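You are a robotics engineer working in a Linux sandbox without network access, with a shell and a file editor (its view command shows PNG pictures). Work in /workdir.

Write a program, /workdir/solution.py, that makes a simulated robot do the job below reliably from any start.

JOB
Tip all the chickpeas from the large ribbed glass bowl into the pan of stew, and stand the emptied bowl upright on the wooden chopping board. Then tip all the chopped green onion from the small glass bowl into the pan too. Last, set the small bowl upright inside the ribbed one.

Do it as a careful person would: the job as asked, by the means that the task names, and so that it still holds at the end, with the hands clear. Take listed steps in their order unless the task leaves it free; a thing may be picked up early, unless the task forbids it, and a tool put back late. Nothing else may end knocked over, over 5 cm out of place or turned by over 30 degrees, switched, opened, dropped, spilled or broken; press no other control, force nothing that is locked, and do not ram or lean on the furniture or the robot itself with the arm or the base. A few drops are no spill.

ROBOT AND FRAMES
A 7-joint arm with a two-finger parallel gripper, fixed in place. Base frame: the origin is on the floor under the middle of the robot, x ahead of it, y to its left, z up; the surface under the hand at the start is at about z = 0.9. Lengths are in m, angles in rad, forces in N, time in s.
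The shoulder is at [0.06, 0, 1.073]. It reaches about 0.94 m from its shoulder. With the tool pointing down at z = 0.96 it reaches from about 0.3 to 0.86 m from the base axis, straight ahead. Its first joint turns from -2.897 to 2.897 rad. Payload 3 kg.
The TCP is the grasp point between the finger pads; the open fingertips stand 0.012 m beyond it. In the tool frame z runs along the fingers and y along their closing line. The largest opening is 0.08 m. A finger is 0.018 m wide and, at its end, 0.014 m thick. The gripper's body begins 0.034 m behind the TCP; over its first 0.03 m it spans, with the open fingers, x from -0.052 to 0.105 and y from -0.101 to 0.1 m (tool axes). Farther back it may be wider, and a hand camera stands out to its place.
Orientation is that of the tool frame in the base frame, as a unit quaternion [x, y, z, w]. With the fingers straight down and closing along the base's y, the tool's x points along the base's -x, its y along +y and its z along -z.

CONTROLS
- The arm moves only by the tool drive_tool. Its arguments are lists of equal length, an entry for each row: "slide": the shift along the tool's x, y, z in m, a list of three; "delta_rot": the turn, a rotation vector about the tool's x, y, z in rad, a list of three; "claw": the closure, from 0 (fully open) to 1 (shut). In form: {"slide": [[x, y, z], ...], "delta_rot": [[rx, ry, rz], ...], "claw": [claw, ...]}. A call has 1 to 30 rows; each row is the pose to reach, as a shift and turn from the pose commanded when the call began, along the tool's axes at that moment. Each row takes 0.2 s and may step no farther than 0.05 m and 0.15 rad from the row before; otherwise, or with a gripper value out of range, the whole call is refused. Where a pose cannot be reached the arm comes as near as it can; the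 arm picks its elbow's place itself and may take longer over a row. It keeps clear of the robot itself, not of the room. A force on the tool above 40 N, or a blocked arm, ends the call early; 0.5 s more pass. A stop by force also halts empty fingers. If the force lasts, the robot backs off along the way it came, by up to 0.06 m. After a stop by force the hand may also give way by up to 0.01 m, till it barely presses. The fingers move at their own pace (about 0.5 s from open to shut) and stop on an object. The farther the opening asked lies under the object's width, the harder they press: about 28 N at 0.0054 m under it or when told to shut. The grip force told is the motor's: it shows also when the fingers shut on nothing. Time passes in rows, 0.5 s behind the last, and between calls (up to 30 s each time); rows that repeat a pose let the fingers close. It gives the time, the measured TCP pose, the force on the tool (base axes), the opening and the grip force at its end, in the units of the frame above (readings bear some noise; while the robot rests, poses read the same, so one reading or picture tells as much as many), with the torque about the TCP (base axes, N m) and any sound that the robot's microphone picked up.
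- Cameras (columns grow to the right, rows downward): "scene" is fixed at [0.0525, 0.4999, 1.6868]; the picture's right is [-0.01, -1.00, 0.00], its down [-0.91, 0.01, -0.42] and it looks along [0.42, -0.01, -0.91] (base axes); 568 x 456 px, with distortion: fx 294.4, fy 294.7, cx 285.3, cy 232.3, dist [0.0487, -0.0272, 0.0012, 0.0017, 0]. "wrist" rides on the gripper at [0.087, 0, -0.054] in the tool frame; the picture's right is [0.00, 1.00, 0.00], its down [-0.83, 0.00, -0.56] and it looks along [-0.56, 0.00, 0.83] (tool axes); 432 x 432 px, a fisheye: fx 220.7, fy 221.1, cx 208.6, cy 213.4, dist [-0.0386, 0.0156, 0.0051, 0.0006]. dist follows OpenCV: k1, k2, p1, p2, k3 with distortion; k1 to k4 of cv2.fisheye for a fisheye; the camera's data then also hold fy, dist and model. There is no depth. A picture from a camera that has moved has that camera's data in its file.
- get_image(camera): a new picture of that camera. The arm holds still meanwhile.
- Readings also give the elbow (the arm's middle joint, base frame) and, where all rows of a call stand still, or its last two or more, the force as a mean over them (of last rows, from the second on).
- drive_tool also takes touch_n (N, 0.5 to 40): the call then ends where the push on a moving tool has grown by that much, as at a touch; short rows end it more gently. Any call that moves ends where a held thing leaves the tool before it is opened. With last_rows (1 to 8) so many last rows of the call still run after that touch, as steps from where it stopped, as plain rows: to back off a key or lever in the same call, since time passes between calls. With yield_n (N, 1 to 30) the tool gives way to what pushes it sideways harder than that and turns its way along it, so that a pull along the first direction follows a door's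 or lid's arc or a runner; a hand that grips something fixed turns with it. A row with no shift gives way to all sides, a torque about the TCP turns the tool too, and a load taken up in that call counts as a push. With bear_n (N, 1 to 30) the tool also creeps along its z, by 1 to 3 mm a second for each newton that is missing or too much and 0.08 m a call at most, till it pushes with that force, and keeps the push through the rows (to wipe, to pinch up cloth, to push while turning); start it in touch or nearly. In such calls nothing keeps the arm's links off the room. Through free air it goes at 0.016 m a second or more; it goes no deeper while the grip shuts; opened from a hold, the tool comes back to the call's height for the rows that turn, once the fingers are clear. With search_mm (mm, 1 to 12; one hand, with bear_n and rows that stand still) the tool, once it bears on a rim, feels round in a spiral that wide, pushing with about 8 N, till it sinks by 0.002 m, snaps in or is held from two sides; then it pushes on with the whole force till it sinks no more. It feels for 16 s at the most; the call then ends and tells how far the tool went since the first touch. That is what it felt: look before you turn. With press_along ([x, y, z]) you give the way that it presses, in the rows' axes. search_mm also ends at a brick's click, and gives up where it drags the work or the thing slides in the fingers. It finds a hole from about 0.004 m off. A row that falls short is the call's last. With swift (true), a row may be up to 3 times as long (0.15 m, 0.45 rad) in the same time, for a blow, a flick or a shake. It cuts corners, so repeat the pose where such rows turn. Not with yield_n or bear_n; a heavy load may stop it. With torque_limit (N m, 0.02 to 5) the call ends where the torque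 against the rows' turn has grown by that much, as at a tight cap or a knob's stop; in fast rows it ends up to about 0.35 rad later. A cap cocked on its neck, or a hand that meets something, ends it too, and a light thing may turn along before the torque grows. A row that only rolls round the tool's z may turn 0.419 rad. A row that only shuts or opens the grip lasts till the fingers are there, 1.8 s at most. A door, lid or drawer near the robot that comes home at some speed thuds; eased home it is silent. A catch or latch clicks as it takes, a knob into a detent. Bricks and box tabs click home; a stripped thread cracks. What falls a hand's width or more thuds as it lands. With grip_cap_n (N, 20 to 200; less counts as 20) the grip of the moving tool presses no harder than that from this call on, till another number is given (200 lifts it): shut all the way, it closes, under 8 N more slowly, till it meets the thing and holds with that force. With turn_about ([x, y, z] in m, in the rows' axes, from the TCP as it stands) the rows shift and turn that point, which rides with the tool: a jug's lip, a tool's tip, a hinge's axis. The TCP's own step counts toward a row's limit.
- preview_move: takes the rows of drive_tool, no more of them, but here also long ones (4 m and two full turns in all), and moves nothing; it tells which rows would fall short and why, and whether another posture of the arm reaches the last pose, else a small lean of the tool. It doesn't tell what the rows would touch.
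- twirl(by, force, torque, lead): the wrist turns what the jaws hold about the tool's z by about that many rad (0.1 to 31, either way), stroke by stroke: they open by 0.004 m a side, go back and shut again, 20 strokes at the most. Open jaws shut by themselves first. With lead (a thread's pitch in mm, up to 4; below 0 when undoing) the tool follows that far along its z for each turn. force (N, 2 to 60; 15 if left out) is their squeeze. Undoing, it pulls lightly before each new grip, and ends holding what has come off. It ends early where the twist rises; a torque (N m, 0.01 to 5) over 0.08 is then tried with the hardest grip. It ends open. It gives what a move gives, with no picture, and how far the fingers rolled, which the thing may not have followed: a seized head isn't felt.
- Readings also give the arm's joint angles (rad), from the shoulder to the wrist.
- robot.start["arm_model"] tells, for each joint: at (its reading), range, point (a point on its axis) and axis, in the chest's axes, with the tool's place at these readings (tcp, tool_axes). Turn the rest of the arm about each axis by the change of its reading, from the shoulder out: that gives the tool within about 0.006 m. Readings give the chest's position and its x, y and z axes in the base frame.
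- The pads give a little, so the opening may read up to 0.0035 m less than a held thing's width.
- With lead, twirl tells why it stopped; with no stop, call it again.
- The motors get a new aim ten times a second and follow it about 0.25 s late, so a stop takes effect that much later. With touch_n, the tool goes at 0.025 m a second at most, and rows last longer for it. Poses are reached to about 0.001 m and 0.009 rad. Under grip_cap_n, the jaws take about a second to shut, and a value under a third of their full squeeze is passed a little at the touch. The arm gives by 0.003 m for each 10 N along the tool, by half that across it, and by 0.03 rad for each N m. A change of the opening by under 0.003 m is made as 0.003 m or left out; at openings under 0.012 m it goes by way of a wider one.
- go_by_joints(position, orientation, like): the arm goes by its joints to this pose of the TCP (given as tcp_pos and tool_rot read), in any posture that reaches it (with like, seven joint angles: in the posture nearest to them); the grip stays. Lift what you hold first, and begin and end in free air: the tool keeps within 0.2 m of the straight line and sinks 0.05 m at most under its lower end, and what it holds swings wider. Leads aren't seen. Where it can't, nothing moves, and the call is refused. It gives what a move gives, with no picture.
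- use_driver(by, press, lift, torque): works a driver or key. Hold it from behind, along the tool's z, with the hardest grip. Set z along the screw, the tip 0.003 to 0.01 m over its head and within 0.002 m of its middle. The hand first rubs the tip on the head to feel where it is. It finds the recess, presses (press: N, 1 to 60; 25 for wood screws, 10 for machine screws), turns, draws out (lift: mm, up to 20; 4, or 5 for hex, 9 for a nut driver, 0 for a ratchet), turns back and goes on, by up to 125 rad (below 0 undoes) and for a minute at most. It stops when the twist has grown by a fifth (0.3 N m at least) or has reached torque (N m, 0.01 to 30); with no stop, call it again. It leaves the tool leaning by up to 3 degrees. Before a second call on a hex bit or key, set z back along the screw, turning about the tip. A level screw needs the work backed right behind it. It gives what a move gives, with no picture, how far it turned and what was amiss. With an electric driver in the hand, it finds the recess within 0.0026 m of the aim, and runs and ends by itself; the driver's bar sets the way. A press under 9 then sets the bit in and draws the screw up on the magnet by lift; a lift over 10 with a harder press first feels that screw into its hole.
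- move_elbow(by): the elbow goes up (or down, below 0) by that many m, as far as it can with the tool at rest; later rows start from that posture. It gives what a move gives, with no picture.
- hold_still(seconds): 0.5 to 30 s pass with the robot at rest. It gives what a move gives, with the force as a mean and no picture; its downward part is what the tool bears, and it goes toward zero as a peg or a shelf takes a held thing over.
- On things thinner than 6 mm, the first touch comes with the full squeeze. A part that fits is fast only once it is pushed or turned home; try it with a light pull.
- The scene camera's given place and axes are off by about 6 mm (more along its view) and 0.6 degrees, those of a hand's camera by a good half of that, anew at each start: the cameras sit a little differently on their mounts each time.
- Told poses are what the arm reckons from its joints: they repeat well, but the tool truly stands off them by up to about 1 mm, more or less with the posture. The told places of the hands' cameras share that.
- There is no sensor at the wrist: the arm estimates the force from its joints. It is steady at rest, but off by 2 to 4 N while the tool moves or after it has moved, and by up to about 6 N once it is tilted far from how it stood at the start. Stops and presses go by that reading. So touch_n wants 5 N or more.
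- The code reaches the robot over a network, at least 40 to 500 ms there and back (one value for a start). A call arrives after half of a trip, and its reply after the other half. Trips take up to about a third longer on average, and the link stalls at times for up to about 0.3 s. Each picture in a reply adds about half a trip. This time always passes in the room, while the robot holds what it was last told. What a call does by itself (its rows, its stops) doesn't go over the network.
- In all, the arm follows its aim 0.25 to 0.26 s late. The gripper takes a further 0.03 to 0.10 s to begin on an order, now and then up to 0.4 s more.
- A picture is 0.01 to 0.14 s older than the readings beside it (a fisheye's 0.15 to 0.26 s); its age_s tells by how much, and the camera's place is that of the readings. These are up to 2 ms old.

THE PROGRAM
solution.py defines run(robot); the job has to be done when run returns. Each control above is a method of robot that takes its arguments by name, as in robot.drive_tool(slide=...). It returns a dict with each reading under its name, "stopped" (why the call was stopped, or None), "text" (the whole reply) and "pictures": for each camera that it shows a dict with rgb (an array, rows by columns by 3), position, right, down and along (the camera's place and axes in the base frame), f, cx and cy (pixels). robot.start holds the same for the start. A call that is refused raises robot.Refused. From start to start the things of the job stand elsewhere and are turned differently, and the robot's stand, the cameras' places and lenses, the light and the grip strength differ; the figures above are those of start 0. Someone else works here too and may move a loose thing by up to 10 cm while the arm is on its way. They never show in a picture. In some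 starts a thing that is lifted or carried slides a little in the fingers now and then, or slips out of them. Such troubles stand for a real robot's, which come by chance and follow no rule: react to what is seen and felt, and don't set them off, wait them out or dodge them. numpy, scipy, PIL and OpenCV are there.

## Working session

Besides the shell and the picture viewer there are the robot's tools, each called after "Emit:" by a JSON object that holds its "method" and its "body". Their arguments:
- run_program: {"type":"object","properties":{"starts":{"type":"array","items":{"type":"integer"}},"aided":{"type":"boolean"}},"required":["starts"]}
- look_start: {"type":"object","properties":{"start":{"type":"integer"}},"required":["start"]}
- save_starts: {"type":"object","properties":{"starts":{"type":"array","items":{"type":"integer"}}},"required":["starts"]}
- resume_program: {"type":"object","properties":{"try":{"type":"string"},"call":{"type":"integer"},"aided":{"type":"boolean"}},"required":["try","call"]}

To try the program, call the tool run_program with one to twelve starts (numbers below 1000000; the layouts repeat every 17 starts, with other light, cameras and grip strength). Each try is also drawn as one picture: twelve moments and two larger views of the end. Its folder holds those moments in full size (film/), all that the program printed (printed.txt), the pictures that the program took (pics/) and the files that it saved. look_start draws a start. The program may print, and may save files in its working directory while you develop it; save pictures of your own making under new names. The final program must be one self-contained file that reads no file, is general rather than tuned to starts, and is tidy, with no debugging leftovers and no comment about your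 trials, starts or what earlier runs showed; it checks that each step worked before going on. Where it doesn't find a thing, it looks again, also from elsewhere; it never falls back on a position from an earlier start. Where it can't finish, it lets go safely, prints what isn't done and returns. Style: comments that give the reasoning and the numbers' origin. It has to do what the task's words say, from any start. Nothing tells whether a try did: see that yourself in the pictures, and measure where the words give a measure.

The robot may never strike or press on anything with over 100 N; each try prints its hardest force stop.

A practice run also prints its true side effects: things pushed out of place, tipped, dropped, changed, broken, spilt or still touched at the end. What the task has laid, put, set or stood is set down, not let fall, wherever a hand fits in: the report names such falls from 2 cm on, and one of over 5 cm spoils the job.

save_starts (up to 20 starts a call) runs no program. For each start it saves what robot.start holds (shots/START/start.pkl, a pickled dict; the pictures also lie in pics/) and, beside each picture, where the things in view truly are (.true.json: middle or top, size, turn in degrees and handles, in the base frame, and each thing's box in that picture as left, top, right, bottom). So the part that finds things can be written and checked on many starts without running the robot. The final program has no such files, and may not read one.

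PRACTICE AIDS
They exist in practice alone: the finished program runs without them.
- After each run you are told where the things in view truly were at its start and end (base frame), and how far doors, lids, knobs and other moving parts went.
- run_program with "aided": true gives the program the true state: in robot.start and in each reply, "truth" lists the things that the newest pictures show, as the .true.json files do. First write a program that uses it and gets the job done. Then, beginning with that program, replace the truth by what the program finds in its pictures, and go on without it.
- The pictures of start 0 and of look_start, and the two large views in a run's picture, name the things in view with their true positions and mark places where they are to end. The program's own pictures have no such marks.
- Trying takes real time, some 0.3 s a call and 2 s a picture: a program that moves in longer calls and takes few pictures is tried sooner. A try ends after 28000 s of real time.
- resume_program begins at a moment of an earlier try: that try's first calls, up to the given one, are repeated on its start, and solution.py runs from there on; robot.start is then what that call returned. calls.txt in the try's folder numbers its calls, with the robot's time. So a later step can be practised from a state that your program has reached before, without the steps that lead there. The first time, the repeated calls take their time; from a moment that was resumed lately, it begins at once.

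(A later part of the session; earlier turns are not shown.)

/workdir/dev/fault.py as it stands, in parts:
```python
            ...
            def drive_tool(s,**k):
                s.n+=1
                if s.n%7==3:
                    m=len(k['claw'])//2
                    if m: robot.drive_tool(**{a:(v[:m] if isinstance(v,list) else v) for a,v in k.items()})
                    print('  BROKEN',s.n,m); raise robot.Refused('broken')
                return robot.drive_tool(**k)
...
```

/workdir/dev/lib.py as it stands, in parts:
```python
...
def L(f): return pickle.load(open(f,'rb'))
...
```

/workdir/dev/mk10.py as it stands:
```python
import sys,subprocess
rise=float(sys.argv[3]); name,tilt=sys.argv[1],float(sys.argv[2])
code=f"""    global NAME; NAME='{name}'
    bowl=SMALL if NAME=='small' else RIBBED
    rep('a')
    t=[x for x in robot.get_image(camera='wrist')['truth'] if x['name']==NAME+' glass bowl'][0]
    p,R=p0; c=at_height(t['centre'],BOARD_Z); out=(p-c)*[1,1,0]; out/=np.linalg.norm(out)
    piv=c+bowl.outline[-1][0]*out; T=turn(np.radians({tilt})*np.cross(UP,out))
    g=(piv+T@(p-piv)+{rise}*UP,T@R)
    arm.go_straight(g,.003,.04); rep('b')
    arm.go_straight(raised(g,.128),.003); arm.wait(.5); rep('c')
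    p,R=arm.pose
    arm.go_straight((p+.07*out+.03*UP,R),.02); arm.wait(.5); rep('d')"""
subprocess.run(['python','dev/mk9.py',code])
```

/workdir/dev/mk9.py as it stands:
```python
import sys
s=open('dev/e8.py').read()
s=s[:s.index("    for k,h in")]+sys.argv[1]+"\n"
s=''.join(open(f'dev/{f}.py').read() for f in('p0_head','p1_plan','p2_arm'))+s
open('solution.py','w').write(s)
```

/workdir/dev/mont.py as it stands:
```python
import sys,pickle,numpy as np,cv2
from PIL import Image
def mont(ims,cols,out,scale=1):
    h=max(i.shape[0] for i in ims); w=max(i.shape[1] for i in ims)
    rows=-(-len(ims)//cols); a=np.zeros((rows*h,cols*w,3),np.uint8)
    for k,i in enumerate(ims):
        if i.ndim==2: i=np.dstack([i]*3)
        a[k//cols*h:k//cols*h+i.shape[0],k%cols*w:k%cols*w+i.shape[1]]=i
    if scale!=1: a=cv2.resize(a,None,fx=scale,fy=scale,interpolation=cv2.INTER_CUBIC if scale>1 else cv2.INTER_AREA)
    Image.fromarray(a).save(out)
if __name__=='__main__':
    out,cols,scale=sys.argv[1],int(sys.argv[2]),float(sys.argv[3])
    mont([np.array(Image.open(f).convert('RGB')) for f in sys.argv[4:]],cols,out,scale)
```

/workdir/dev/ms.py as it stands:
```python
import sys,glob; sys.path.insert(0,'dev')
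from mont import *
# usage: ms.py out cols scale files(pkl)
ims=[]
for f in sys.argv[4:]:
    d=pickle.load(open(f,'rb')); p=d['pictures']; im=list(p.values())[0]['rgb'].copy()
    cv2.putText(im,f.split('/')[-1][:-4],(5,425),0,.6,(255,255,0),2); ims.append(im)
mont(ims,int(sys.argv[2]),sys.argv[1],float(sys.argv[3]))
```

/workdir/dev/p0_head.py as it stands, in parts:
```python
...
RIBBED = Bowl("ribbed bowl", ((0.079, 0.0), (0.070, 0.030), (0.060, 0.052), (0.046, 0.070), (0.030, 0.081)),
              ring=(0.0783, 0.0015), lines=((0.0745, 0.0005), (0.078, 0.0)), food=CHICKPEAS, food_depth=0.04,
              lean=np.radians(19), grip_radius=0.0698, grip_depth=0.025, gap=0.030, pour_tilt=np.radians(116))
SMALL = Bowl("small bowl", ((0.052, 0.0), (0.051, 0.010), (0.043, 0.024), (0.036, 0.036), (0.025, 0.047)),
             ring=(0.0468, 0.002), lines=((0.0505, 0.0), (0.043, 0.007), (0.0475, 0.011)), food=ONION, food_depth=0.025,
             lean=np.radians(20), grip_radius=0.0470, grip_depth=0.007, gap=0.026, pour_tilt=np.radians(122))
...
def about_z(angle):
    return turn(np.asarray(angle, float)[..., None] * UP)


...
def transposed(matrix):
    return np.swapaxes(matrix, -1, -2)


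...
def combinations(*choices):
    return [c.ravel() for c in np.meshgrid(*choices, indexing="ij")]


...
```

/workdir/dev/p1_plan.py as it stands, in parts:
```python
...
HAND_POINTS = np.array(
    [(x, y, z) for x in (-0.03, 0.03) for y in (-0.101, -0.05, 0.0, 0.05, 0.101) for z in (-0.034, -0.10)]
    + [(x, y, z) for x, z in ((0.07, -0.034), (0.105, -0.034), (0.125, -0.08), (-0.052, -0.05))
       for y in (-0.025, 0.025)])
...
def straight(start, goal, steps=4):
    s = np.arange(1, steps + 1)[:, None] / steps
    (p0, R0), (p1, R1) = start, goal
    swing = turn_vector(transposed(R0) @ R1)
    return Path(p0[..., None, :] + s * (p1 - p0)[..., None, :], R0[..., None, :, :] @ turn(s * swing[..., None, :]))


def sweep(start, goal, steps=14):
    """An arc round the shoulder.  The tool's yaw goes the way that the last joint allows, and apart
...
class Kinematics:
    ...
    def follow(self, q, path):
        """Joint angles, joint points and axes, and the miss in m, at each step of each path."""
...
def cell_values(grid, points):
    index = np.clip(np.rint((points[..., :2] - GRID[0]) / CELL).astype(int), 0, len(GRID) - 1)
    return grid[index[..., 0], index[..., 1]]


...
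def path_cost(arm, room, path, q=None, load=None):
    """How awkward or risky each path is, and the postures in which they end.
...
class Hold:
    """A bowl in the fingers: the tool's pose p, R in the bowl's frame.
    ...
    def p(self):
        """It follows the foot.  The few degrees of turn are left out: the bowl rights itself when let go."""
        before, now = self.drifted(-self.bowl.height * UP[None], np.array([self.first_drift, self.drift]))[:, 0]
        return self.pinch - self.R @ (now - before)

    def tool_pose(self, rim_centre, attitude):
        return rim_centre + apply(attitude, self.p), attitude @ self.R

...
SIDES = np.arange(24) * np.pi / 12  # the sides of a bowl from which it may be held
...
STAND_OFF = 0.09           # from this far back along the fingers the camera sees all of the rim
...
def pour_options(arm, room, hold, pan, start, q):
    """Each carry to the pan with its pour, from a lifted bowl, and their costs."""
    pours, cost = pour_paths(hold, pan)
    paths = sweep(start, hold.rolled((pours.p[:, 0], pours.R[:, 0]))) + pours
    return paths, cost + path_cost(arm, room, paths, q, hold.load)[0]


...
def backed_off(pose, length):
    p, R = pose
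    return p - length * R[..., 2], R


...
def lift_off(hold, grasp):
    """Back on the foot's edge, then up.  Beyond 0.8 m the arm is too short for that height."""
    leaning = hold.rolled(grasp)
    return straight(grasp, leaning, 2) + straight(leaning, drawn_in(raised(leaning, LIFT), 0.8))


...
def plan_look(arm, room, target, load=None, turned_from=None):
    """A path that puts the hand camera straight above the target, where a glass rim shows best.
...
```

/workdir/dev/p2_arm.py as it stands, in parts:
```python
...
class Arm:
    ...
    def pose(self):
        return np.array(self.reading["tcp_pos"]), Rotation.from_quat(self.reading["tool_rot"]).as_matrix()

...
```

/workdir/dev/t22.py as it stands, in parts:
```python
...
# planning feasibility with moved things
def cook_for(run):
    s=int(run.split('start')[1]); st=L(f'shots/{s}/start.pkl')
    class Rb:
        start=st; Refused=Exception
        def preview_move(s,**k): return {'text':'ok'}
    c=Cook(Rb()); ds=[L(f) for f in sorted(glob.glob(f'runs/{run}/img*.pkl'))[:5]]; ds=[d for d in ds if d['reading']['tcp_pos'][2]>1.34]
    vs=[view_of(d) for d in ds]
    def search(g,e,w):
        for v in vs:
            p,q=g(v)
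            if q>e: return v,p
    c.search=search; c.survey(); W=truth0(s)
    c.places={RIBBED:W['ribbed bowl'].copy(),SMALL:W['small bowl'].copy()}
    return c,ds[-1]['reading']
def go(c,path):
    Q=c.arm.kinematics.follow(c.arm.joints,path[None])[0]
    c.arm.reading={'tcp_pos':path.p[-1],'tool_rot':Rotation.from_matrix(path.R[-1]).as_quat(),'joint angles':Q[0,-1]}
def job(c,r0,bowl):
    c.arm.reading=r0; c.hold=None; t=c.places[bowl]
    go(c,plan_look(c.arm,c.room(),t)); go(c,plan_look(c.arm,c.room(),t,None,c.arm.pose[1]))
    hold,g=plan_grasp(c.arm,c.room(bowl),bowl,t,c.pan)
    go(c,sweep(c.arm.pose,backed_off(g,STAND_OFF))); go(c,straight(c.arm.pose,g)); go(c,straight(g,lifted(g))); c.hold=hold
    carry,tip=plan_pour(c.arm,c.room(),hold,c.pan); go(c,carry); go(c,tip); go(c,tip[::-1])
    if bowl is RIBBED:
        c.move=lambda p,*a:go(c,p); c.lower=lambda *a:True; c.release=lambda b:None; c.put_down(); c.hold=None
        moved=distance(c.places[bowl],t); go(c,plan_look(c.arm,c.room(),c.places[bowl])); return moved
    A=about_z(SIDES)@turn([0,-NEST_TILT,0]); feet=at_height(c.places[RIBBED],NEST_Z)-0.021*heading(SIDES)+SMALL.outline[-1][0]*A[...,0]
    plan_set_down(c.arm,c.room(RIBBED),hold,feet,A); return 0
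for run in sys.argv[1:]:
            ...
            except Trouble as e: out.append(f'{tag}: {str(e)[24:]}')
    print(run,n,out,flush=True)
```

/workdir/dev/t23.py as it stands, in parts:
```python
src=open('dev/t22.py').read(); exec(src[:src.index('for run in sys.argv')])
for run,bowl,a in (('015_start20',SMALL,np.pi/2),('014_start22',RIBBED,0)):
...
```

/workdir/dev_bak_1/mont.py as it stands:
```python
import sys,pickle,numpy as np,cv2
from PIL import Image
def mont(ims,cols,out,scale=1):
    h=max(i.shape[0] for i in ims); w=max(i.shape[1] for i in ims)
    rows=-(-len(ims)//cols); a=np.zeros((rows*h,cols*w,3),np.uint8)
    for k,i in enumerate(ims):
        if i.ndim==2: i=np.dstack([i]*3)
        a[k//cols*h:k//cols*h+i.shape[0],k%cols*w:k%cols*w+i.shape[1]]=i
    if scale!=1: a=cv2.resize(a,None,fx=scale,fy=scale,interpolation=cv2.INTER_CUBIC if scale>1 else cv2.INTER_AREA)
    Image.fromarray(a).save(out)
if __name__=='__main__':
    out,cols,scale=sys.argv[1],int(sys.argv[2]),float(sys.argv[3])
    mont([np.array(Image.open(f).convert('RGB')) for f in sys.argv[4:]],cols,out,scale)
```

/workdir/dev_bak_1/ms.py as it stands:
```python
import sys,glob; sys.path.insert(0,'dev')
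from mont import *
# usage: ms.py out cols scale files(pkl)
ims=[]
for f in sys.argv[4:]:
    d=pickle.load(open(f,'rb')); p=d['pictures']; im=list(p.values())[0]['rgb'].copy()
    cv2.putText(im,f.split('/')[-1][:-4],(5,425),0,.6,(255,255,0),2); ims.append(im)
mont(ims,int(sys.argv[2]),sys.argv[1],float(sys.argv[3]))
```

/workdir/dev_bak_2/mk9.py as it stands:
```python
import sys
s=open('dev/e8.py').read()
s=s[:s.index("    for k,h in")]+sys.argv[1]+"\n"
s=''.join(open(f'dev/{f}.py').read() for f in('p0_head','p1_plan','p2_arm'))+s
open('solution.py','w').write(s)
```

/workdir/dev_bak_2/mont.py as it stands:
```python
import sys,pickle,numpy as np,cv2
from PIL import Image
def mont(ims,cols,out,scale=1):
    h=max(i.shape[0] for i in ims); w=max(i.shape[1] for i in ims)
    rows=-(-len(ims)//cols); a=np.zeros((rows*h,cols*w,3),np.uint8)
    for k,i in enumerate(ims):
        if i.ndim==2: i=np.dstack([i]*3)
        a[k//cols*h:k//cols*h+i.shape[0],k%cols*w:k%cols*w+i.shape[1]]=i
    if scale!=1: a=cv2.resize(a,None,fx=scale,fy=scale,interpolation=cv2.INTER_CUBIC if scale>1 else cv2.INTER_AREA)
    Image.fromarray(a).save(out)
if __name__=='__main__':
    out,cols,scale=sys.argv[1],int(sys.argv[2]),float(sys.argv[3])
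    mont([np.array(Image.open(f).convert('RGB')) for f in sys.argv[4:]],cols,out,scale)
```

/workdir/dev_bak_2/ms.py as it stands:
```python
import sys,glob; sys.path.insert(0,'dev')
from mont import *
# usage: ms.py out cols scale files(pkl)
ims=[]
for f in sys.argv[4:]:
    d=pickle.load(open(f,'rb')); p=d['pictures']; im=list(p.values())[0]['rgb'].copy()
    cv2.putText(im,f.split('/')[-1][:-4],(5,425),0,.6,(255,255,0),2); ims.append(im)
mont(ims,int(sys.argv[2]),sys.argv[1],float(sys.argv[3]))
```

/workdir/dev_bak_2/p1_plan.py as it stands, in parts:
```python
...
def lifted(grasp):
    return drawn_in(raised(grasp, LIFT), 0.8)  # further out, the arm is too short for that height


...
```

```bash
cd /workdir; python - <<'E'
s=open('dev/t22.py').read()
s=s.replace("go(c,straight(g,lifted(g))); c.hold=hold","go(c,lift_off(hold,g)); c.hold=hold; LB.append(int(hold.lean_back>0))")
s=s.replace("c.move=lambda p,*a:go(c,p); c.lower=lambda *a:True;","c.move=lambda p,*a:go(c,p); c.lower=lambda *a:True; c.arm.go_straight=lambda *a,**k:True;")
s=s.replace("hold,feet,A); return 0","hold,feet,A,False); return 0").replace("def cook_for","LB=[]\ndef cook_for")
s=s.replace("print(run,n,out,flush=True)","print(run,n,out,''.join(map(str,LB)),flush=True); LB.clear()")
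s=s.replace("st=L(f'shots/{s}/start.pkl')","st=L(f'shots/{s}/start.pkl')")
open('dev/t22.py','w').write(s)
E
cat > dev/t28.py <<'E'
import sys; a=sys.argv[1:]; sys.argv=sys.argv[:1]
exec(open('dev/t22.py').read())
for run in a:
  c,r0=cook_for(run)
  for bowl in (RIBBED,SMALL):
    c.arm.reading=r0; t=c.places[bowl]
    go(c,plan_look(c.arm,c.room(),t)); go(c,plan_look(c.arm,c.room(),t,None,c.arm.pose[1]))
    room=c.room(bowl); arm=c.arm
    for hand, lean_back in zip(*combinations((1, -1), (bowl.lean, 0))):
        hold = Hold(bowl, hand, lean_back)
        grasp = hold.tool_pose(t, about_z(SIDES))
        above = backed_off(grasp, STAND_OFF)
        path = sweep(arm.pose, above) + straight(above, grasp) + lift_off(hold, grasp)
        cost, q = path_cost(arm, room, path); best=np.argmin(cost)
        print(run,bowl.name,hand,'%.2f'%lean_back,'%.1f'%cost[best],best,'%.1f'%pour_options(arm, room, hold, c.pan, path[best].end, q[best])[1].min())
E
python dev/t28.py 014_start7 013_start2; python dev/ms.py /tmp/a.png 3 1.0 runs/033_start42/img031.pkl runs/033_start41/img031.pkl runs/033_start39/img031.pkl; ls runs/033_start42/*.pkl | head -12
```

```text
014_start7 ribbed bowl 1 0.33 5.7 11 5.0
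014_start7 ribbed bowl 1 0.00 0.5 8 2.3
014_start7 ribbed bowl -1 0.33 2.7 19 2.1
014_start7 ribbed bowl -1 0.00 0.4 6 2.1
014_start7 small bowl 1 0.35 1012.1 9 5.9
014_start7 small bowl 1 0.00 0.6 9 4.5
014_start7 small bowl -1 0.35 1012.0 22 4.9
014_start7 small bowl -1 0.00 0.4 7 4.7
013_start2 ribbed bowl 1 0.33 1005.1 7 2.5
013_start2 ribbed bowl 1 0.00 0.4 12 1.8
013_start2 ribbed bowl -1 0.33 1004.6 6 13.9
013_start2 ribbed bowl -1 0.00 0.4 6 6.2
013_start2 small bowl 1 0.35 1012.1 5 3.8
013_start2 small bowl 1 0.00 0.6 5 2.7
013_start2 small bowl -1 0.35 1012.0 3 5.0
013_start2 small bowl -1 0.00 0.4 2 4.1
runs/033_start42/img004.pkl
runs/033_start42/img007.pkl
runs/033_start42/img011.pkl
runs/033_start42/img015.pkl
runs/033_start42/img019.pkl
runs/033_start42/img023.pkl
runs/033_start42/img027.pkl
runs/033_start42/img031.pkl
runs/033_start42/img038.pkl
runs/033_start42/img049.pkl
runs/033_start42/img053.pkl
runs/033_start42/img057.pkl
```

View /tmp/a.png

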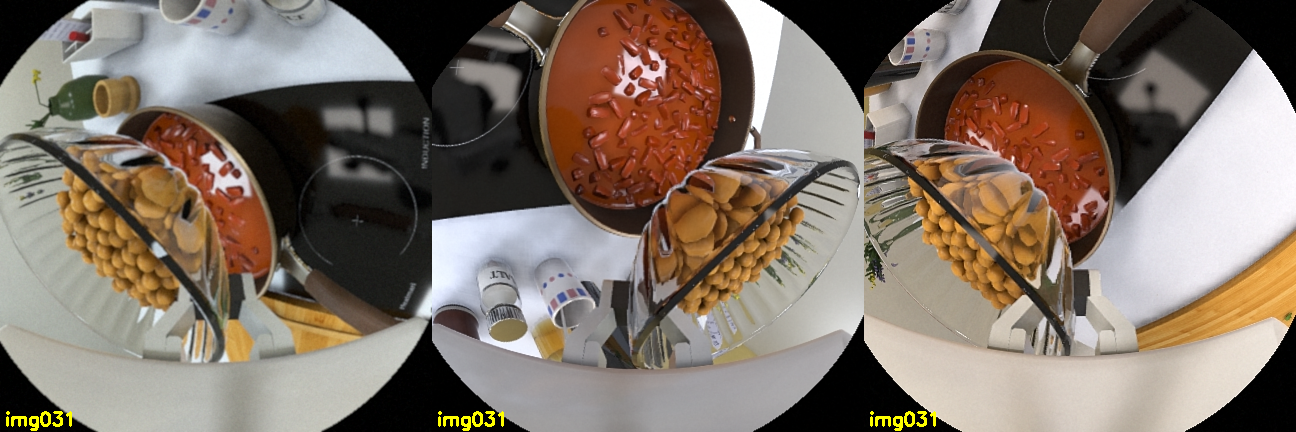

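```bash
cd /workdir; cat >> dev/t28.py <<'E'
hold=Hold(SMALL,1,SMALL.lean); grasp = hold.tool_pose(t, about_z(SIDES)); above = backed_off(grasp, STAND_OFF)
path = sweep(arm.pose, above) + straight(above, grasp) + lift_off(hold, grasp)
Q,j,ax,miss=arm.kinematics.follow(arm.joints,path); k=9
np.set_printoptions(precision=3)
print(t,miss[k,-9:]); print(path.p[k,-9:]); print(path.R[k,-9:,:,2]); hand=path.p[:, :, None] + HAND_POINTS @ transposed(path.R)
print((hand[k,-9:,:,2]-cell_values(room.near_top,hand[k,-9:])).min(1)); print(Q[k,-9:])
E
python dev/t28.py 014_start7 | tail -32
```

```text
014_start7 small bowl 1 0.00 0.6 9 4.5
014_start7 small bowl -1 0.35 1012.0 22 4.9
014_start7 small bowl -1 0.00 0.4 7 4.7
[0.534 0.468 0.969] [0. 0. 0. 0. 0. 0. 0. 0. 0.]
[[0.49  0.512 1.004]
 [0.495 0.507 0.983]
 [0.501 0.501 0.962]
 [0.496 0.506 0.957]
 [0.492 0.51  0.952]
 [0.492 0.51  0.984]
 [0.492 0.51  1.016]
 [0.492 0.51  1.048]
 [0.492 0.51  1.08 ]]
[[ 0.242 -0.242 -0.94 ]
 [ 0.242 -0.242 -0.94 ]
 [ 0.242 -0.242 -0.94 ]
 [ 0.354 -0.354 -0.866]
 [ 0.455 -0.455 -0.766]
 [ 0.455 -0.455 -0.766]
 [ 0.455 -0.455 -0.766]
 [ 0.455 -0.455 -0.766]
 [ 0.455 -0.455 -0.766]]
[ 0.075  0.054  0.032  0.009 -0.014  0.018  0.05   0.082  0.114]
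[[ 0.815  0.469  0.174  1.599 -0.456  1.187  0.383]
 [ 0.806  0.487  0.166  1.627 -0.467  1.14   0.391]
 [ 0.798  0.507  0.158  1.651 -0.478  1.095  0.398]
 [ 0.892  0.548  0.112  1.61  -0.621  1.184  0.504]
 [ 0.982  0.602  0.07   1.56  -0.746  1.289  0.589]
 [ 0.982  0.562  0.074  1.543 -0.734  1.333  0.553]
 [ 0.984  0.528  0.077  1.518 -0.723  1.381  0.517]
 [ 0.987  0.5    0.08   1.484 -0.713  1.431  0.479]
 [ 0.99   0.479  0.081  1.44  -0.706  1.484  0.441]]
```

```bash
cd /workdir; sed -i 's/piv=c+bowl.outline\[-1\]\[0\]\*out/piv=c+np.sign({tilt})*bowl.outline[-1][0]*out/' dev/mk10.py; python dev/mk10.py small -20 0.0; grep -n "piv" solution.py
```

```text
580:    piv=c+np.sign(-20.0)*bowl.outline[-1][0]*out; T=turn(np.radians(-20.0)*np.cross(UP,out))
581:    g=(piv+T@(p-piv)+0.0*UP,T@R)
```

Emit:
{"method": "resume_program", "body": {"try": "015_start20", "call": 99, "aided": true}}

```text
start 20: the program ran to its end; ended at 208 s after 10 calls; force stops 0; side effects: spilled 4 ml or g; onion bowl is still touched; picture: runs/034_start20/film.png
truly, at the start (base frame, m): ribbed glass bowl middle [0.281, 0.567, 0.963], turned -35.0 degrees; saute pan middle [0.612, 0.478, 0.966], turned -146.0 degrees; bamboo chopping board middle [0.179, 0.78, 0.911], turned -45.0 degrees; small glass bowl middle [0.082, 0.815, 0.946], turned -45.0 degrees; chickpea bowl top [0.281, 0.567, 0.928], turned -35.0 degrees; pepper mill head middle [0.711, 0.114, 1.177], turned to -0.0 degrees (shut 0.0, open 360.0); balsamic vinegar bottle stopper middle [0.863, 0.261, 1.193], turned -45.0 degrees; olive oil bottle stopper middle [0.876, 0.17, 1.193], turned -45.0 degrees; pepper mill middle [0.711, 0.114, 1.025], turned -45.0 degrees; lid middle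 [0.714, 0.231, 0.986], turned -165.0 degrees; plus key middle [0.498, 0.184, 0.904], slid to -0.0 (shut 0.0, open 0.002); minus key middle [0.467, 0.215, 0.904], slid to -0.0 (shut 0.0, open 0.002)
truly, at the end (base frame, m): ribbed glass bowl middle [0.282, 0.569, 0.963], turned -95.0 degrees; saute pan middle [0.612, 0.478, 0.966], turned -147.0 degrees; bamboo chopping board middle [0.179, 0.78, 0.911], turned -45.0 degrees; small glass bowl middle [0.133, 0.78, 0.977], turned -40.0 degrees; chickpea bowl top [0.282, 0.569, 0.928], turned -95.0 degrees; phone middle [-0.042, 0.605, 0.905], turned -43.0 degrees; slotted wooden spatula middle [0.41, 0.543, 0.929], turned 48.0 degrees
truly, parts that move: pepper mill head turns from 0 (shut) to 360 (open) degrees: -0 at the start, -0 to -0 on the way, -0 at the end; plus key slides from 0 (shut) to 2 (open) mm: -0 at the start, -0 to -0 on the way, -0 at the end; minus key slides from 0 (shut) to 2 (open) mm: -0 at the start, -0 to -0 on the way, -0 at the end
a 195.7 [0.1228, 0.7901, 0.9622] 0.0039 38.2 [0.1, 0.9, 0.0] [ 0. 40. 32.] 0
b 200.5 [0.1071, 0.7963, 0.9838] 0.0039 38.1 [1.7, -1.1, -2.4] [-1. 40. 32.] 20
c 203.7 [0.1071, 0.7962, 0.9843] 0.0039 37.8 [1.8, -1.1, -2.8] [-1. 40. 31.] 20
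d 207.7 [0.1681, 0.7619, 1.0154] 0.0032 38.0 [0.0, -1.4, -2.6] [ 2. 39. 38.] 20
```

Emit:
{"method": "resume_program", "body": {"try": "025_start39", "call": 64, "aided": true}}

```text
start 39: the program ran to its end; ended at 141 s after 11 calls; force stops 0; side effects: spilled 7 ml or g; onion bowl is still touched; something was spilt; picture: runs/035_start39/film.png
truly, at the start (base frame, m): ribbed glass bowl middle [0.832, -0.239, 0.963], turned 9.0 degrees; saute pan middle [0.679, 0.445, 0.966], turned -11.0 degrees; bamboo chopping board middle [0.61, -0.158, 0.911], turned -1.0 degrees; small glass bowl middle [0.516, -0.201, 0.946], turned -1.0 degrees
truly, at the end (base frame, m): ribbed glass bowl middle [0.829, -0.242, 0.963], turned 10.0 degrees; saute pan middle [0.679, 0.445, 0.966], turned -11.0 degrees; bamboo chopping board middle [0.61, -0.158, 0.911], turned -1.0 degrees; small glass bowl middle [0.569, -0.169, 1.107], turned -2.0 degrees; slotted wooden spatula middle [0.941, -0.167, 0.929], turned 92.0 degrees
a 123.2 [0.559, -0.1773, 0.9622] 0.0034 42.9 [0.0, -0.2, 1.0] [ -0. -40.  32.] 0
b 126.6 [0.5435, -0.1861, 0.984] 0.0034 43.0 [-0.8, 0.8, -0.6] [  1. -39.  32.] 20
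c 138.0 [0.5432, -0.1864, 1.1125] 0.0034 42.8 [-0.7, 0.8, -1.0] [  2. -39.  36.] 20
d 141.0 [0.6037, -0.1519, 1.1427] 0.0034 42.5 [-0.4, 1.2, -0.7] [  2. -39.  36.] 21
```

```bash
cd /workdir; python dev/ms.py /tmp/a.png 4 1.0 runs/034_start20/img_{c,d}.pkl runs/035_start39/img_{c,d}.pkl
```

```text
(no output)
```

View /tmp/a.png

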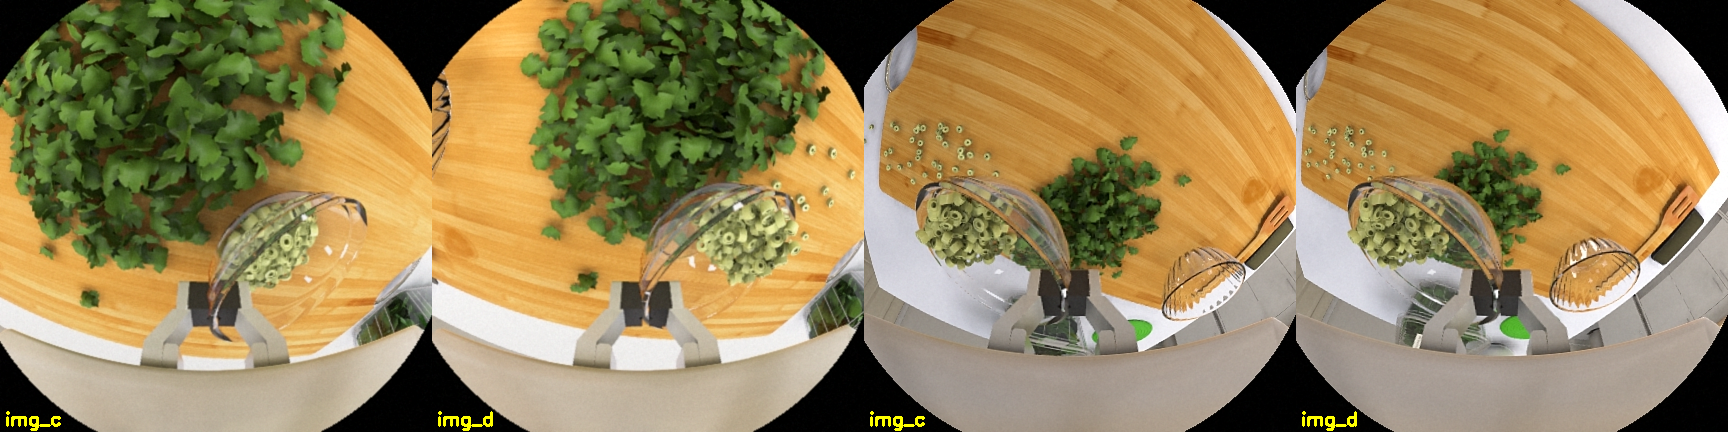

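```bash
cd /workdir; sed -i 's/arm.go_straight(raised(g,.128),.003)/arm.go_straight(raised(g,.128-{rise}),.003)/' dev/mk10.py; python dev/mk10.py small 20 0.046
```

```text
(no output)
```

Emit:
{"method": "resume_program", "body": {"try": "015_start20", "call": 99, "aided": true}}

```text
start 20: the program ran to its end; ended at 214 s after 10 calls; force stops 0; side effects: onion bowl is still touched; picture: runs/036_start20/film.png
truly, at the start (base frame, m): ribbed glass bowl middle [0.281, 0.567, 0.963], turned -35.0 degrees; saute pan middle [0.612, 0.478, 0.966], turned -146.0 degrees; bamboo chopping board middle [0.179, 0.78, 0.911], turned -45.0 degrees; small glass bowl middle [0.082, 0.815, 0.946], turned -45.0 degrees; chickpea bowl top [0.281, 0.567, 0.928], turned -35.0 degrees; pepper mill head middle [0.711, 0.114, 1.177], turned to -0.0 degrees (shut 0.0, open 360.0); balsamic vinegar bottle stopper middle [0.863, 0.261, 1.193], turned -45.0 degrees; olive oil bottle stopper middle [0.876, 0.17, 1.193], turned -45.0 degrees; pepper mill middle [0.711, 0.114, 1.025], turned -45.0 degrees; lid middle [0.714, 0.231, 0.986], turned -165.0 degrees; plus key middle [0.498, 0.184, 0.904], slid to -0.0 (shut 0.0, open 0.002); minus key middle [0.467, 0.215, 0.904], slid to -0.0 (shut 0.0, open 0.002)
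truly, at the end (base frame, m): ribbed glass bowl middle [0.282, 0.569, 0.963], turned -95.0 degrees; saute pan middle [0.612, 0.478, 0.966], turned -147.0 degrees; bamboo chopping board middle [0.179, 0.78, 0.911], turned -45.0 degrees; small glass bowl middle [0.146, 0.777, 1.106], turned -43.0 degrees; phone middle [-0.042, 0.605, 0.905], turned -43.0 degrees
truly, parts that move: pepper mill head turns from 0 (shut) to 360 (open) degrees: -0 at the start, -0 to -0 on the way, -0 at the end; plus key slides from 0 (shut) to 2 (open) mm: -0 at the start, -0 to -0 on the way, -0 at the end; minus key slides from 0 (shut) to 2 (open) mm: -0 at the start, -0 to -0 on the way, -0 at the end
a 195.7 [0.1228, 0.7901, 0.9622] 0.0039 38.2 [0.1, 0.9, 0.0] [ 0. 40. 32.] 0
b 200.8 [0.1338, 0.7833, 0.9973] 0.0037 38.1 [0.7, 0.0, -3.2] [ 1. 39. 38.] 19
c 209.6 [0.1336, 0.7845, 1.0804] 0.0039 38.3 [-0.1, 0.4, -2.6] [ 1. 39. 38.] 20
d 213.7 [0.194, 0.75, 1.1106] 0.0039 37.9 [-0.5, 1.7, -2.4] [ 1. 39. 39.] 20
```

Emit:
{"method": "resume_program", "body": {"try": "025_start39", "call": 64, "aided": true}}

```text
start 39: the program ran to its end; ended at 138 s after 10 calls; force stops 0; side effects: spilled 5 ml or g; onion bowl is still touched; picture: runs/037_start39/film.png
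truly, at the start (base frame, m): ribbed glass bowl middle [0.832, -0.239, 0.963], turned 9.0 degrees; saute pan middle [0.679, 0.445, 0.966], turned -11.0 degrees; bamboo chopping board middle [0.61, -0.158, 0.911], turned -1.0 degrees; small glass bowl middle [0.516, -0.201, 0.946], turned -1.0 degrees
truly, at the end (base frame, m): ribbed glass bowl middle [0.829, -0.242, 0.963], turned 10.0 degrees; saute pan middle [0.679, 0.445, 0.966], turned -11.0 degrees; bamboo chopping board middle [0.61, -0.158, 0.911], turned -1.0 degrees; small glass bowl middle [0.581, -0.164, 1.104], turned -3.0 degrees; slotted wooden spatula middle [0.941, -0.167, 0.929], turned 92.0 degrees
a 123.2 [0.559, -0.1773, 0.9622] 0.0034 42.9 [0.0, -0.2, 1.0] [ -0. -40.  32.] 0
b 127.2 [0.57, -0.1711, 0.9973] 0.0034 43.0 [-1.0, 0.3, -1.1] [  3. -39.  36.] 20
c 135.0 [0.5694, -0.1722, 1.0802] 0.0032 43.1 [-0.6, 0.2, -1.8] [  2. -39.  41.] 20
d 138.0 [0.6298, -0.1373, 1.11] 0.0032 43.1 [-1.5, 0.3, -1.8] [  1. -39.  40.] 20
```

```bash
cd /workdir; python dev/mk10.py small 20 0.028
```

```text
(no output)
```

Emit:
{"method": "resume_program", "body": {"try": "015_start20", "call": 99, "aided": true}}

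```text
start 20: the program ran to its end; ended at 216 s after 11 calls; force stops 0; side effects: onion bowl is still touched; picture: runs/038_start20/film.png
truly, at the start (base frame, m): ribbed glass bowl middle [0.281, 0.567, 0.963], turned -35.0 degrees; saute pan middle [0.612, 0.478, 0.966], turned -146.0 degrees; bamboo chopping board middle [0.179, 0.78, 0.911], turned -45.0 degrees; small glass bowl middle [0.082, 0.815, 0.946], turned -45.0 degrees; chickpea bowl top [0.281, 0.567, 0.928], turned -35.0 degrees; pepper mill head middle [0.711, 0.114, 1.177], turned to -0.0 degrees (shut 0.0, open 360.0); balsamic vinegar bottle stopper middle [0.863, 0.261, 1.193], turned -45.0 degrees; olive oil bottle stopper middle [0.876, 0.17, 1.193], turned -45.0 degrees; pepper mill middle [0.711, 0.114, 1.025], turned -45.0 degrees; lid middle [0.714, 0.231, 0.986], turned -165.0 degrees; plus key middle [0.498, 0.184, 0.904], slid to -0.0 (shut 0.0, open 0.002); minus key middle [0.467, 0.215, 0.904], slid to -0.0 (shut 0.0, open 0.002)
truly, at the end (base frame, m): ribbed glass bowl middle [0.282, 0.569, 0.963], turned -95.0 degrees; saute pan middle [0.612, 0.478, 0.966], turned -147.0 degrees; bamboo chopping board middle [0.179, 0.78, 0.911], turned -45.0 degrees; small glass bowl middle [0.147, 0.776, 1.106], turned -44.0 degrees; phone middle [-0.042, 0.605, 0.905], turned -43.0 degrees
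truly, parts that move: pepper mill head turns from 0 (shut) to 360 (open) degrees: -0 at the start, -0 to -0 on the way, -0 at the end; plus key slides from 0 (shut) to 2 (open) mm: -0 at the start, -0 to -0 on the way, -0 at the end; minus key slides from 0 (shut) to 2 (open) mm: -0 at the start, -0 to -0 on the way, -0 at the end
a 195.7 [0.1228, 0.7901, 0.9622] 0.0039 38.2 [0.1, 0.9, 0.0] [ 0. 40. 32.] 0
b 200.1 [0.134, 0.7838, 0.9791] 0.0039 38.1 [0.8, 0.3, -2.8] [ 1. 39. 38.] 19
c 210.9 [0.1334, 0.7839, 1.0799] 0.0039 38.1 [-0.4, 0.4, -2.5] [ 1. 39. 38.] 19
d 215.0 [0.1942, 0.7492, 1.1098] 0.0039 37.8 [-1.2, 1.1, -3.1] [ 1. 39. 38.] 19
```

Emit:
{"method": "resume_program", "body": {"try": "025_start39", "call": 64, "aided": true}}

```text
start 39: the program ran to its end; ended at 139 s after 11 calls; force stops 0; side effects: spilled 4 ml or g; onion bowl is still touched; picture: runs/039_start39/film.png
truly, at the start (base frame, m): ribbed glass bowl middle [0.832, -0.239, 0.963], turned 9.0 degrees; saute pan middle [0.679, 0.445, 0.966], turned -11.0 degrees; bamboo chopping board middle [0.61, -0.158, 0.911], turned -1.0 degrees; small glass bowl middle [0.516, -0.201, 0.946], turned -1.0 degrees
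truly, at the end (base frame, m): ribbed glass bowl middle [0.829, -0.242, 0.963], turned 10.0 degrees; saute pan middle [0.679, 0.445, 0.966], turned -11.0 degrees; bamboo chopping board middle [0.61, -0.158, 0.911], turned -1.0 degrees; small glass bowl middle [0.583, -0.161, 1.106], turned -3.0 degrees; slotted wooden spatula middle [0.941, -0.167, 0.929], turned 92.0 degrees
a 123.2 [0.559, -0.1773, 0.9622] 0.0034 42.9 [0.0, -0.2, 1.0] [ -0. -40.  32.] 0
b 126.4 [0.5698, -0.1716, 0.9793] 0.0034 43.0 [-2.0, -0.1, -1.6] [  2. -39.  37.] 19
c 136.1 [0.5696, -0.1703, 1.0797] 0.0034 42.9 [-0.7, -0.1, -1.8] [  2. -39.  37.] 20
d 139.2 [0.6307, -0.136, 1.1095] 0.0034 43.2 [-1.5, 0.4, -2.7] [  2. -39.  37.] 20
```

```bash
cd /workdir; python dev/ms.py /tmp/a.png 4 1.0 runs/036_start20/img_d.pkl runs/037_start39/img_d.pkl runs/038_start20/img_d.pkl runs/039_start39/img_d.pkl
```

```text
(no output)
```

View /tmp/a.png

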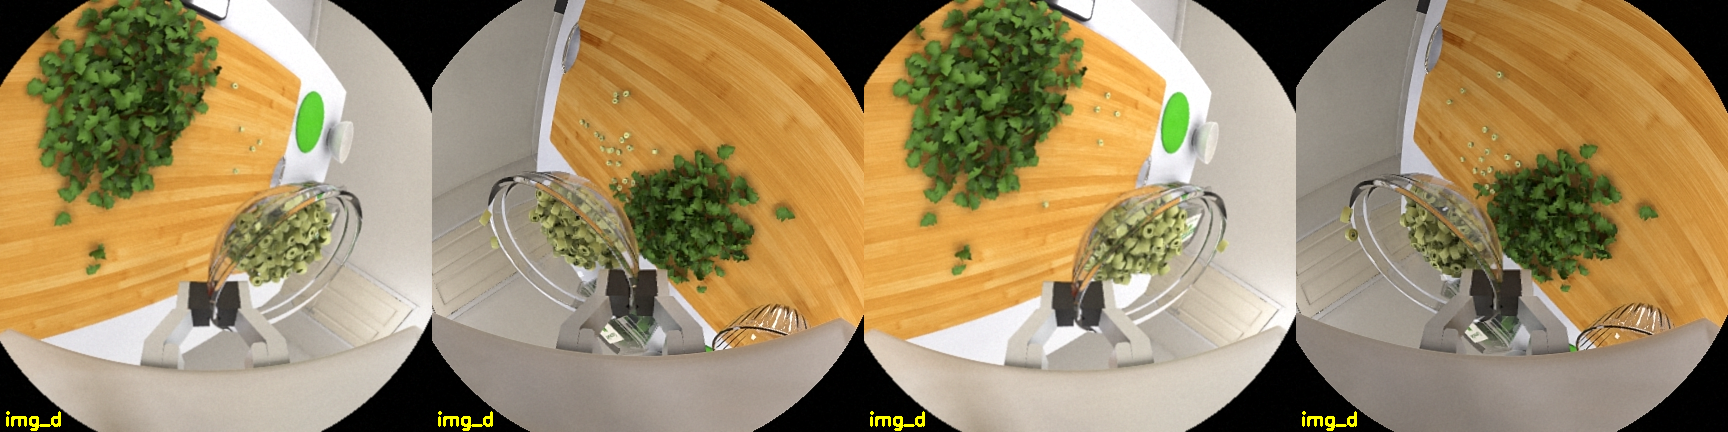

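```bash
cd /workdir; python - <<'E'
s=open('dev/mk10.py').read()
s=s.replace("    rep('a')\n","    arm.reading=robot.drive_tool(slide=[[0,0,0]]*3,delta_rot=[[0,0,0]]*3,claw=[1]*3,grip_cap_n={sys.argv[4]}); rep('a')\n")
open('dev/mk11.py','w').write(s)
E
python dev/mk11.py small 0.01 0.003 20
```

```text
(no output)
```

Emit:
{"method": "resume_program", "body": {"try": "025_start39", "call": 64, "aided": true}}

```text
start 39: the program ran to its end; ended at 134 s after 11 calls; force stops 0; side effects: none; picture: runs/040_start39/film.png
truly, at the start (base frame, m): ribbed glass bowl middle [0.832, -0.239, 0.963], turned 9.0 degrees; saute pan middle [0.679, 0.445, 0.966], turned -11.0 degrees; bamboo chopping board middle [0.61, -0.158, 0.911], turned -1.0 degrees; small glass bowl middle [0.516, -0.201, 0.946], turned -1.0 degrees
truly, at the end (base frame, m): ribbed glass bowl middle [0.829, -0.242, 0.963], turned 10.0 degrees; saute pan middle [0.679, 0.445, 0.966], turned -11.0 degrees; bamboo chopping board middle [0.61, -0.158, 0.911], turned -1.0 degrees; small glass bowl middle [0.47, -0.218, 0.946], turned -4.0 degrees; slotted wooden spatula middle [0.941, -0.167, 0.929], turned 92.0 degrees
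a 124.5 [0.5589, -0.1775, 0.9624] 0.0035 22.0 [0.1, -0.1, 0.4] [  0. -40.  32.] 0
b 126.0 [0.5592, -0.1773, 0.9642] 0.0036 22.3 [-0.3, -0.3, -2.4] [  0. -40.  32.] 0
c 130.3 [0.5594, -0.1779, 0.9977] 0.0 33.0 [-0.2, 0.7, 0.9] [  9. -74.  82.] 0
d 133.4 [0.6205, -0.1431, 1.0282] 0.0 33.5 [-0.1, 0.4, -0.8] [   9. -130.  135.] 0
```

Emit:
{"method": "resume_program", "body": {"try": "015_start20", "call": 99, "aided": true}}

```text
start 20: the program ran to its end; ended at 209 s after 11 calls; force stops 0; side effects: onion bowl is still touched; picture: runs/041_start20/film.png
truly, at the start (base frame, m): ribbed glass bowl middle [0.281, 0.567, 0.963], turned -35.0 degrees; saute pan middle [0.612, 0.478, 0.966], turned -146.0 degrees; bamboo chopping board middle [0.179, 0.78, 0.911], turned -45.0 degrees; small glass bowl middle [0.082, 0.815, 0.946], turned -45.0 degrees; chickpea bowl top [0.281, 0.567, 0.928], turned -35.0 degrees; pepper mill head middle [0.711, 0.114, 1.177], turned to -0.0 degrees (shut 0.0, open 360.0); balsamic vinegar bottle stopper middle [0.863, 0.261, 1.193], turned -45.0 degrees; olive oil bottle stopper middle [0.876, 0.17, 1.193], turned -45.0 degrees; pepper mill middle [0.711, 0.114, 1.025], turned -45.0 degrees; lid middle [0.714, 0.231, 0.986], turned -165.0 degrees; plus key middle [0.498, 0.184, 0.904], slid to -0.0 (shut 0.0, open 0.002); minus key middle [0.467, 0.215, 0.904], slid to -0.0 (shut 0.0, open 0.002)
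truly, at the end (base frame, m): ribbed glass bowl middle [0.282, 0.569, 0.963], turned -95.0 degrees; saute pan middle [0.612, 0.478, 0.966], turned -147.0 degrees; bamboo chopping board middle [0.179, 0.78, 0.911], turned -45.0 degrees; small glass bowl middle [0.139, 0.779, 0.989], turned -41.0 degrees; phone middle [-0.042, 0.605, 0.905], turned -43.0 degrees; slotted wooden spatula middle [0.41, 0.543, 0.929], turned 48.0 degrees
truly, parts that move: pepper mill head turns from 0 (shut) to 360 (open) degrees: -0 at the start, -0 to -0 on the way, -0 at the end; plus key slides from 0 (shut) to 2 (open) mm: -0 at the start, -0 to -0 on the way, -0 at the end; minus key slides from 0 (shut) to 2 (open) mm: -0 at the start, -0 to -0 on the way, -0 at the end
a 197.3 [0.1228, 0.79, 0.9622] 0.0041 19.8 [0.2, 0.1, -0.5] [-0. 39. 31.] 0
b 199.9 [0.1229, 0.7896, 0.9642] 0.0041 19.5 [0.1, 0.1, -2.5] [-1. 39. 31.] 0
c 204.4 [0.123, 0.7893, 0.9883] 0.0037 19.0 [-0.2, 0.4, -2.4] [ 0. 39. 45.] 2
d 208.4 [0.1835, 0.754, 1.0179] 0.0037 18.2 [-1.3, 0.8, -2.1] [ 1. 39. 45.] 2
```

```bash
cd /workdir; python dev/ms.py /tmp/a.png 4 1.0 runs/040_start39/img_{c,d}.pkl runs/041_start20/img_{c,d}.pkl
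```

```text
(no output)
```

View /tmp/a.png

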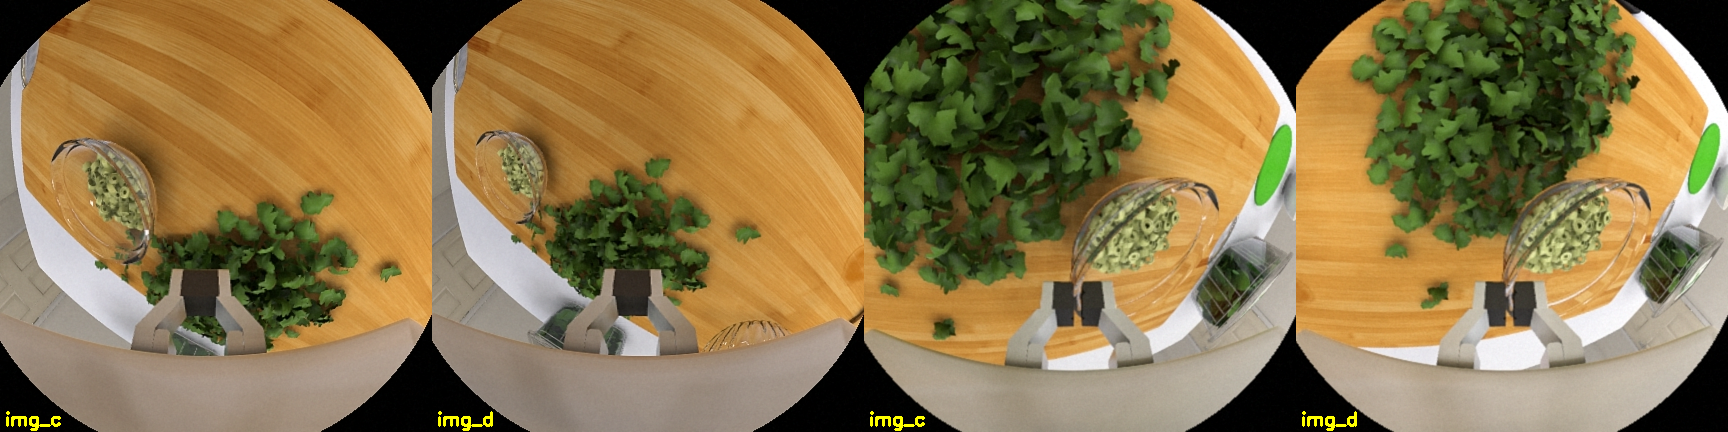

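```bash
cd /workdir; python dev/ms.py /tmp/a.png 3 1.3 runs/025_start39/img007.pkl runs/033_start41/img007.pkl runs/033_start42/img007.pkl runs/033_start41/img053.pkl runs/033_start42/img053.pkl runs/033_start42/img057.pkl
```

```text
(no output)
```

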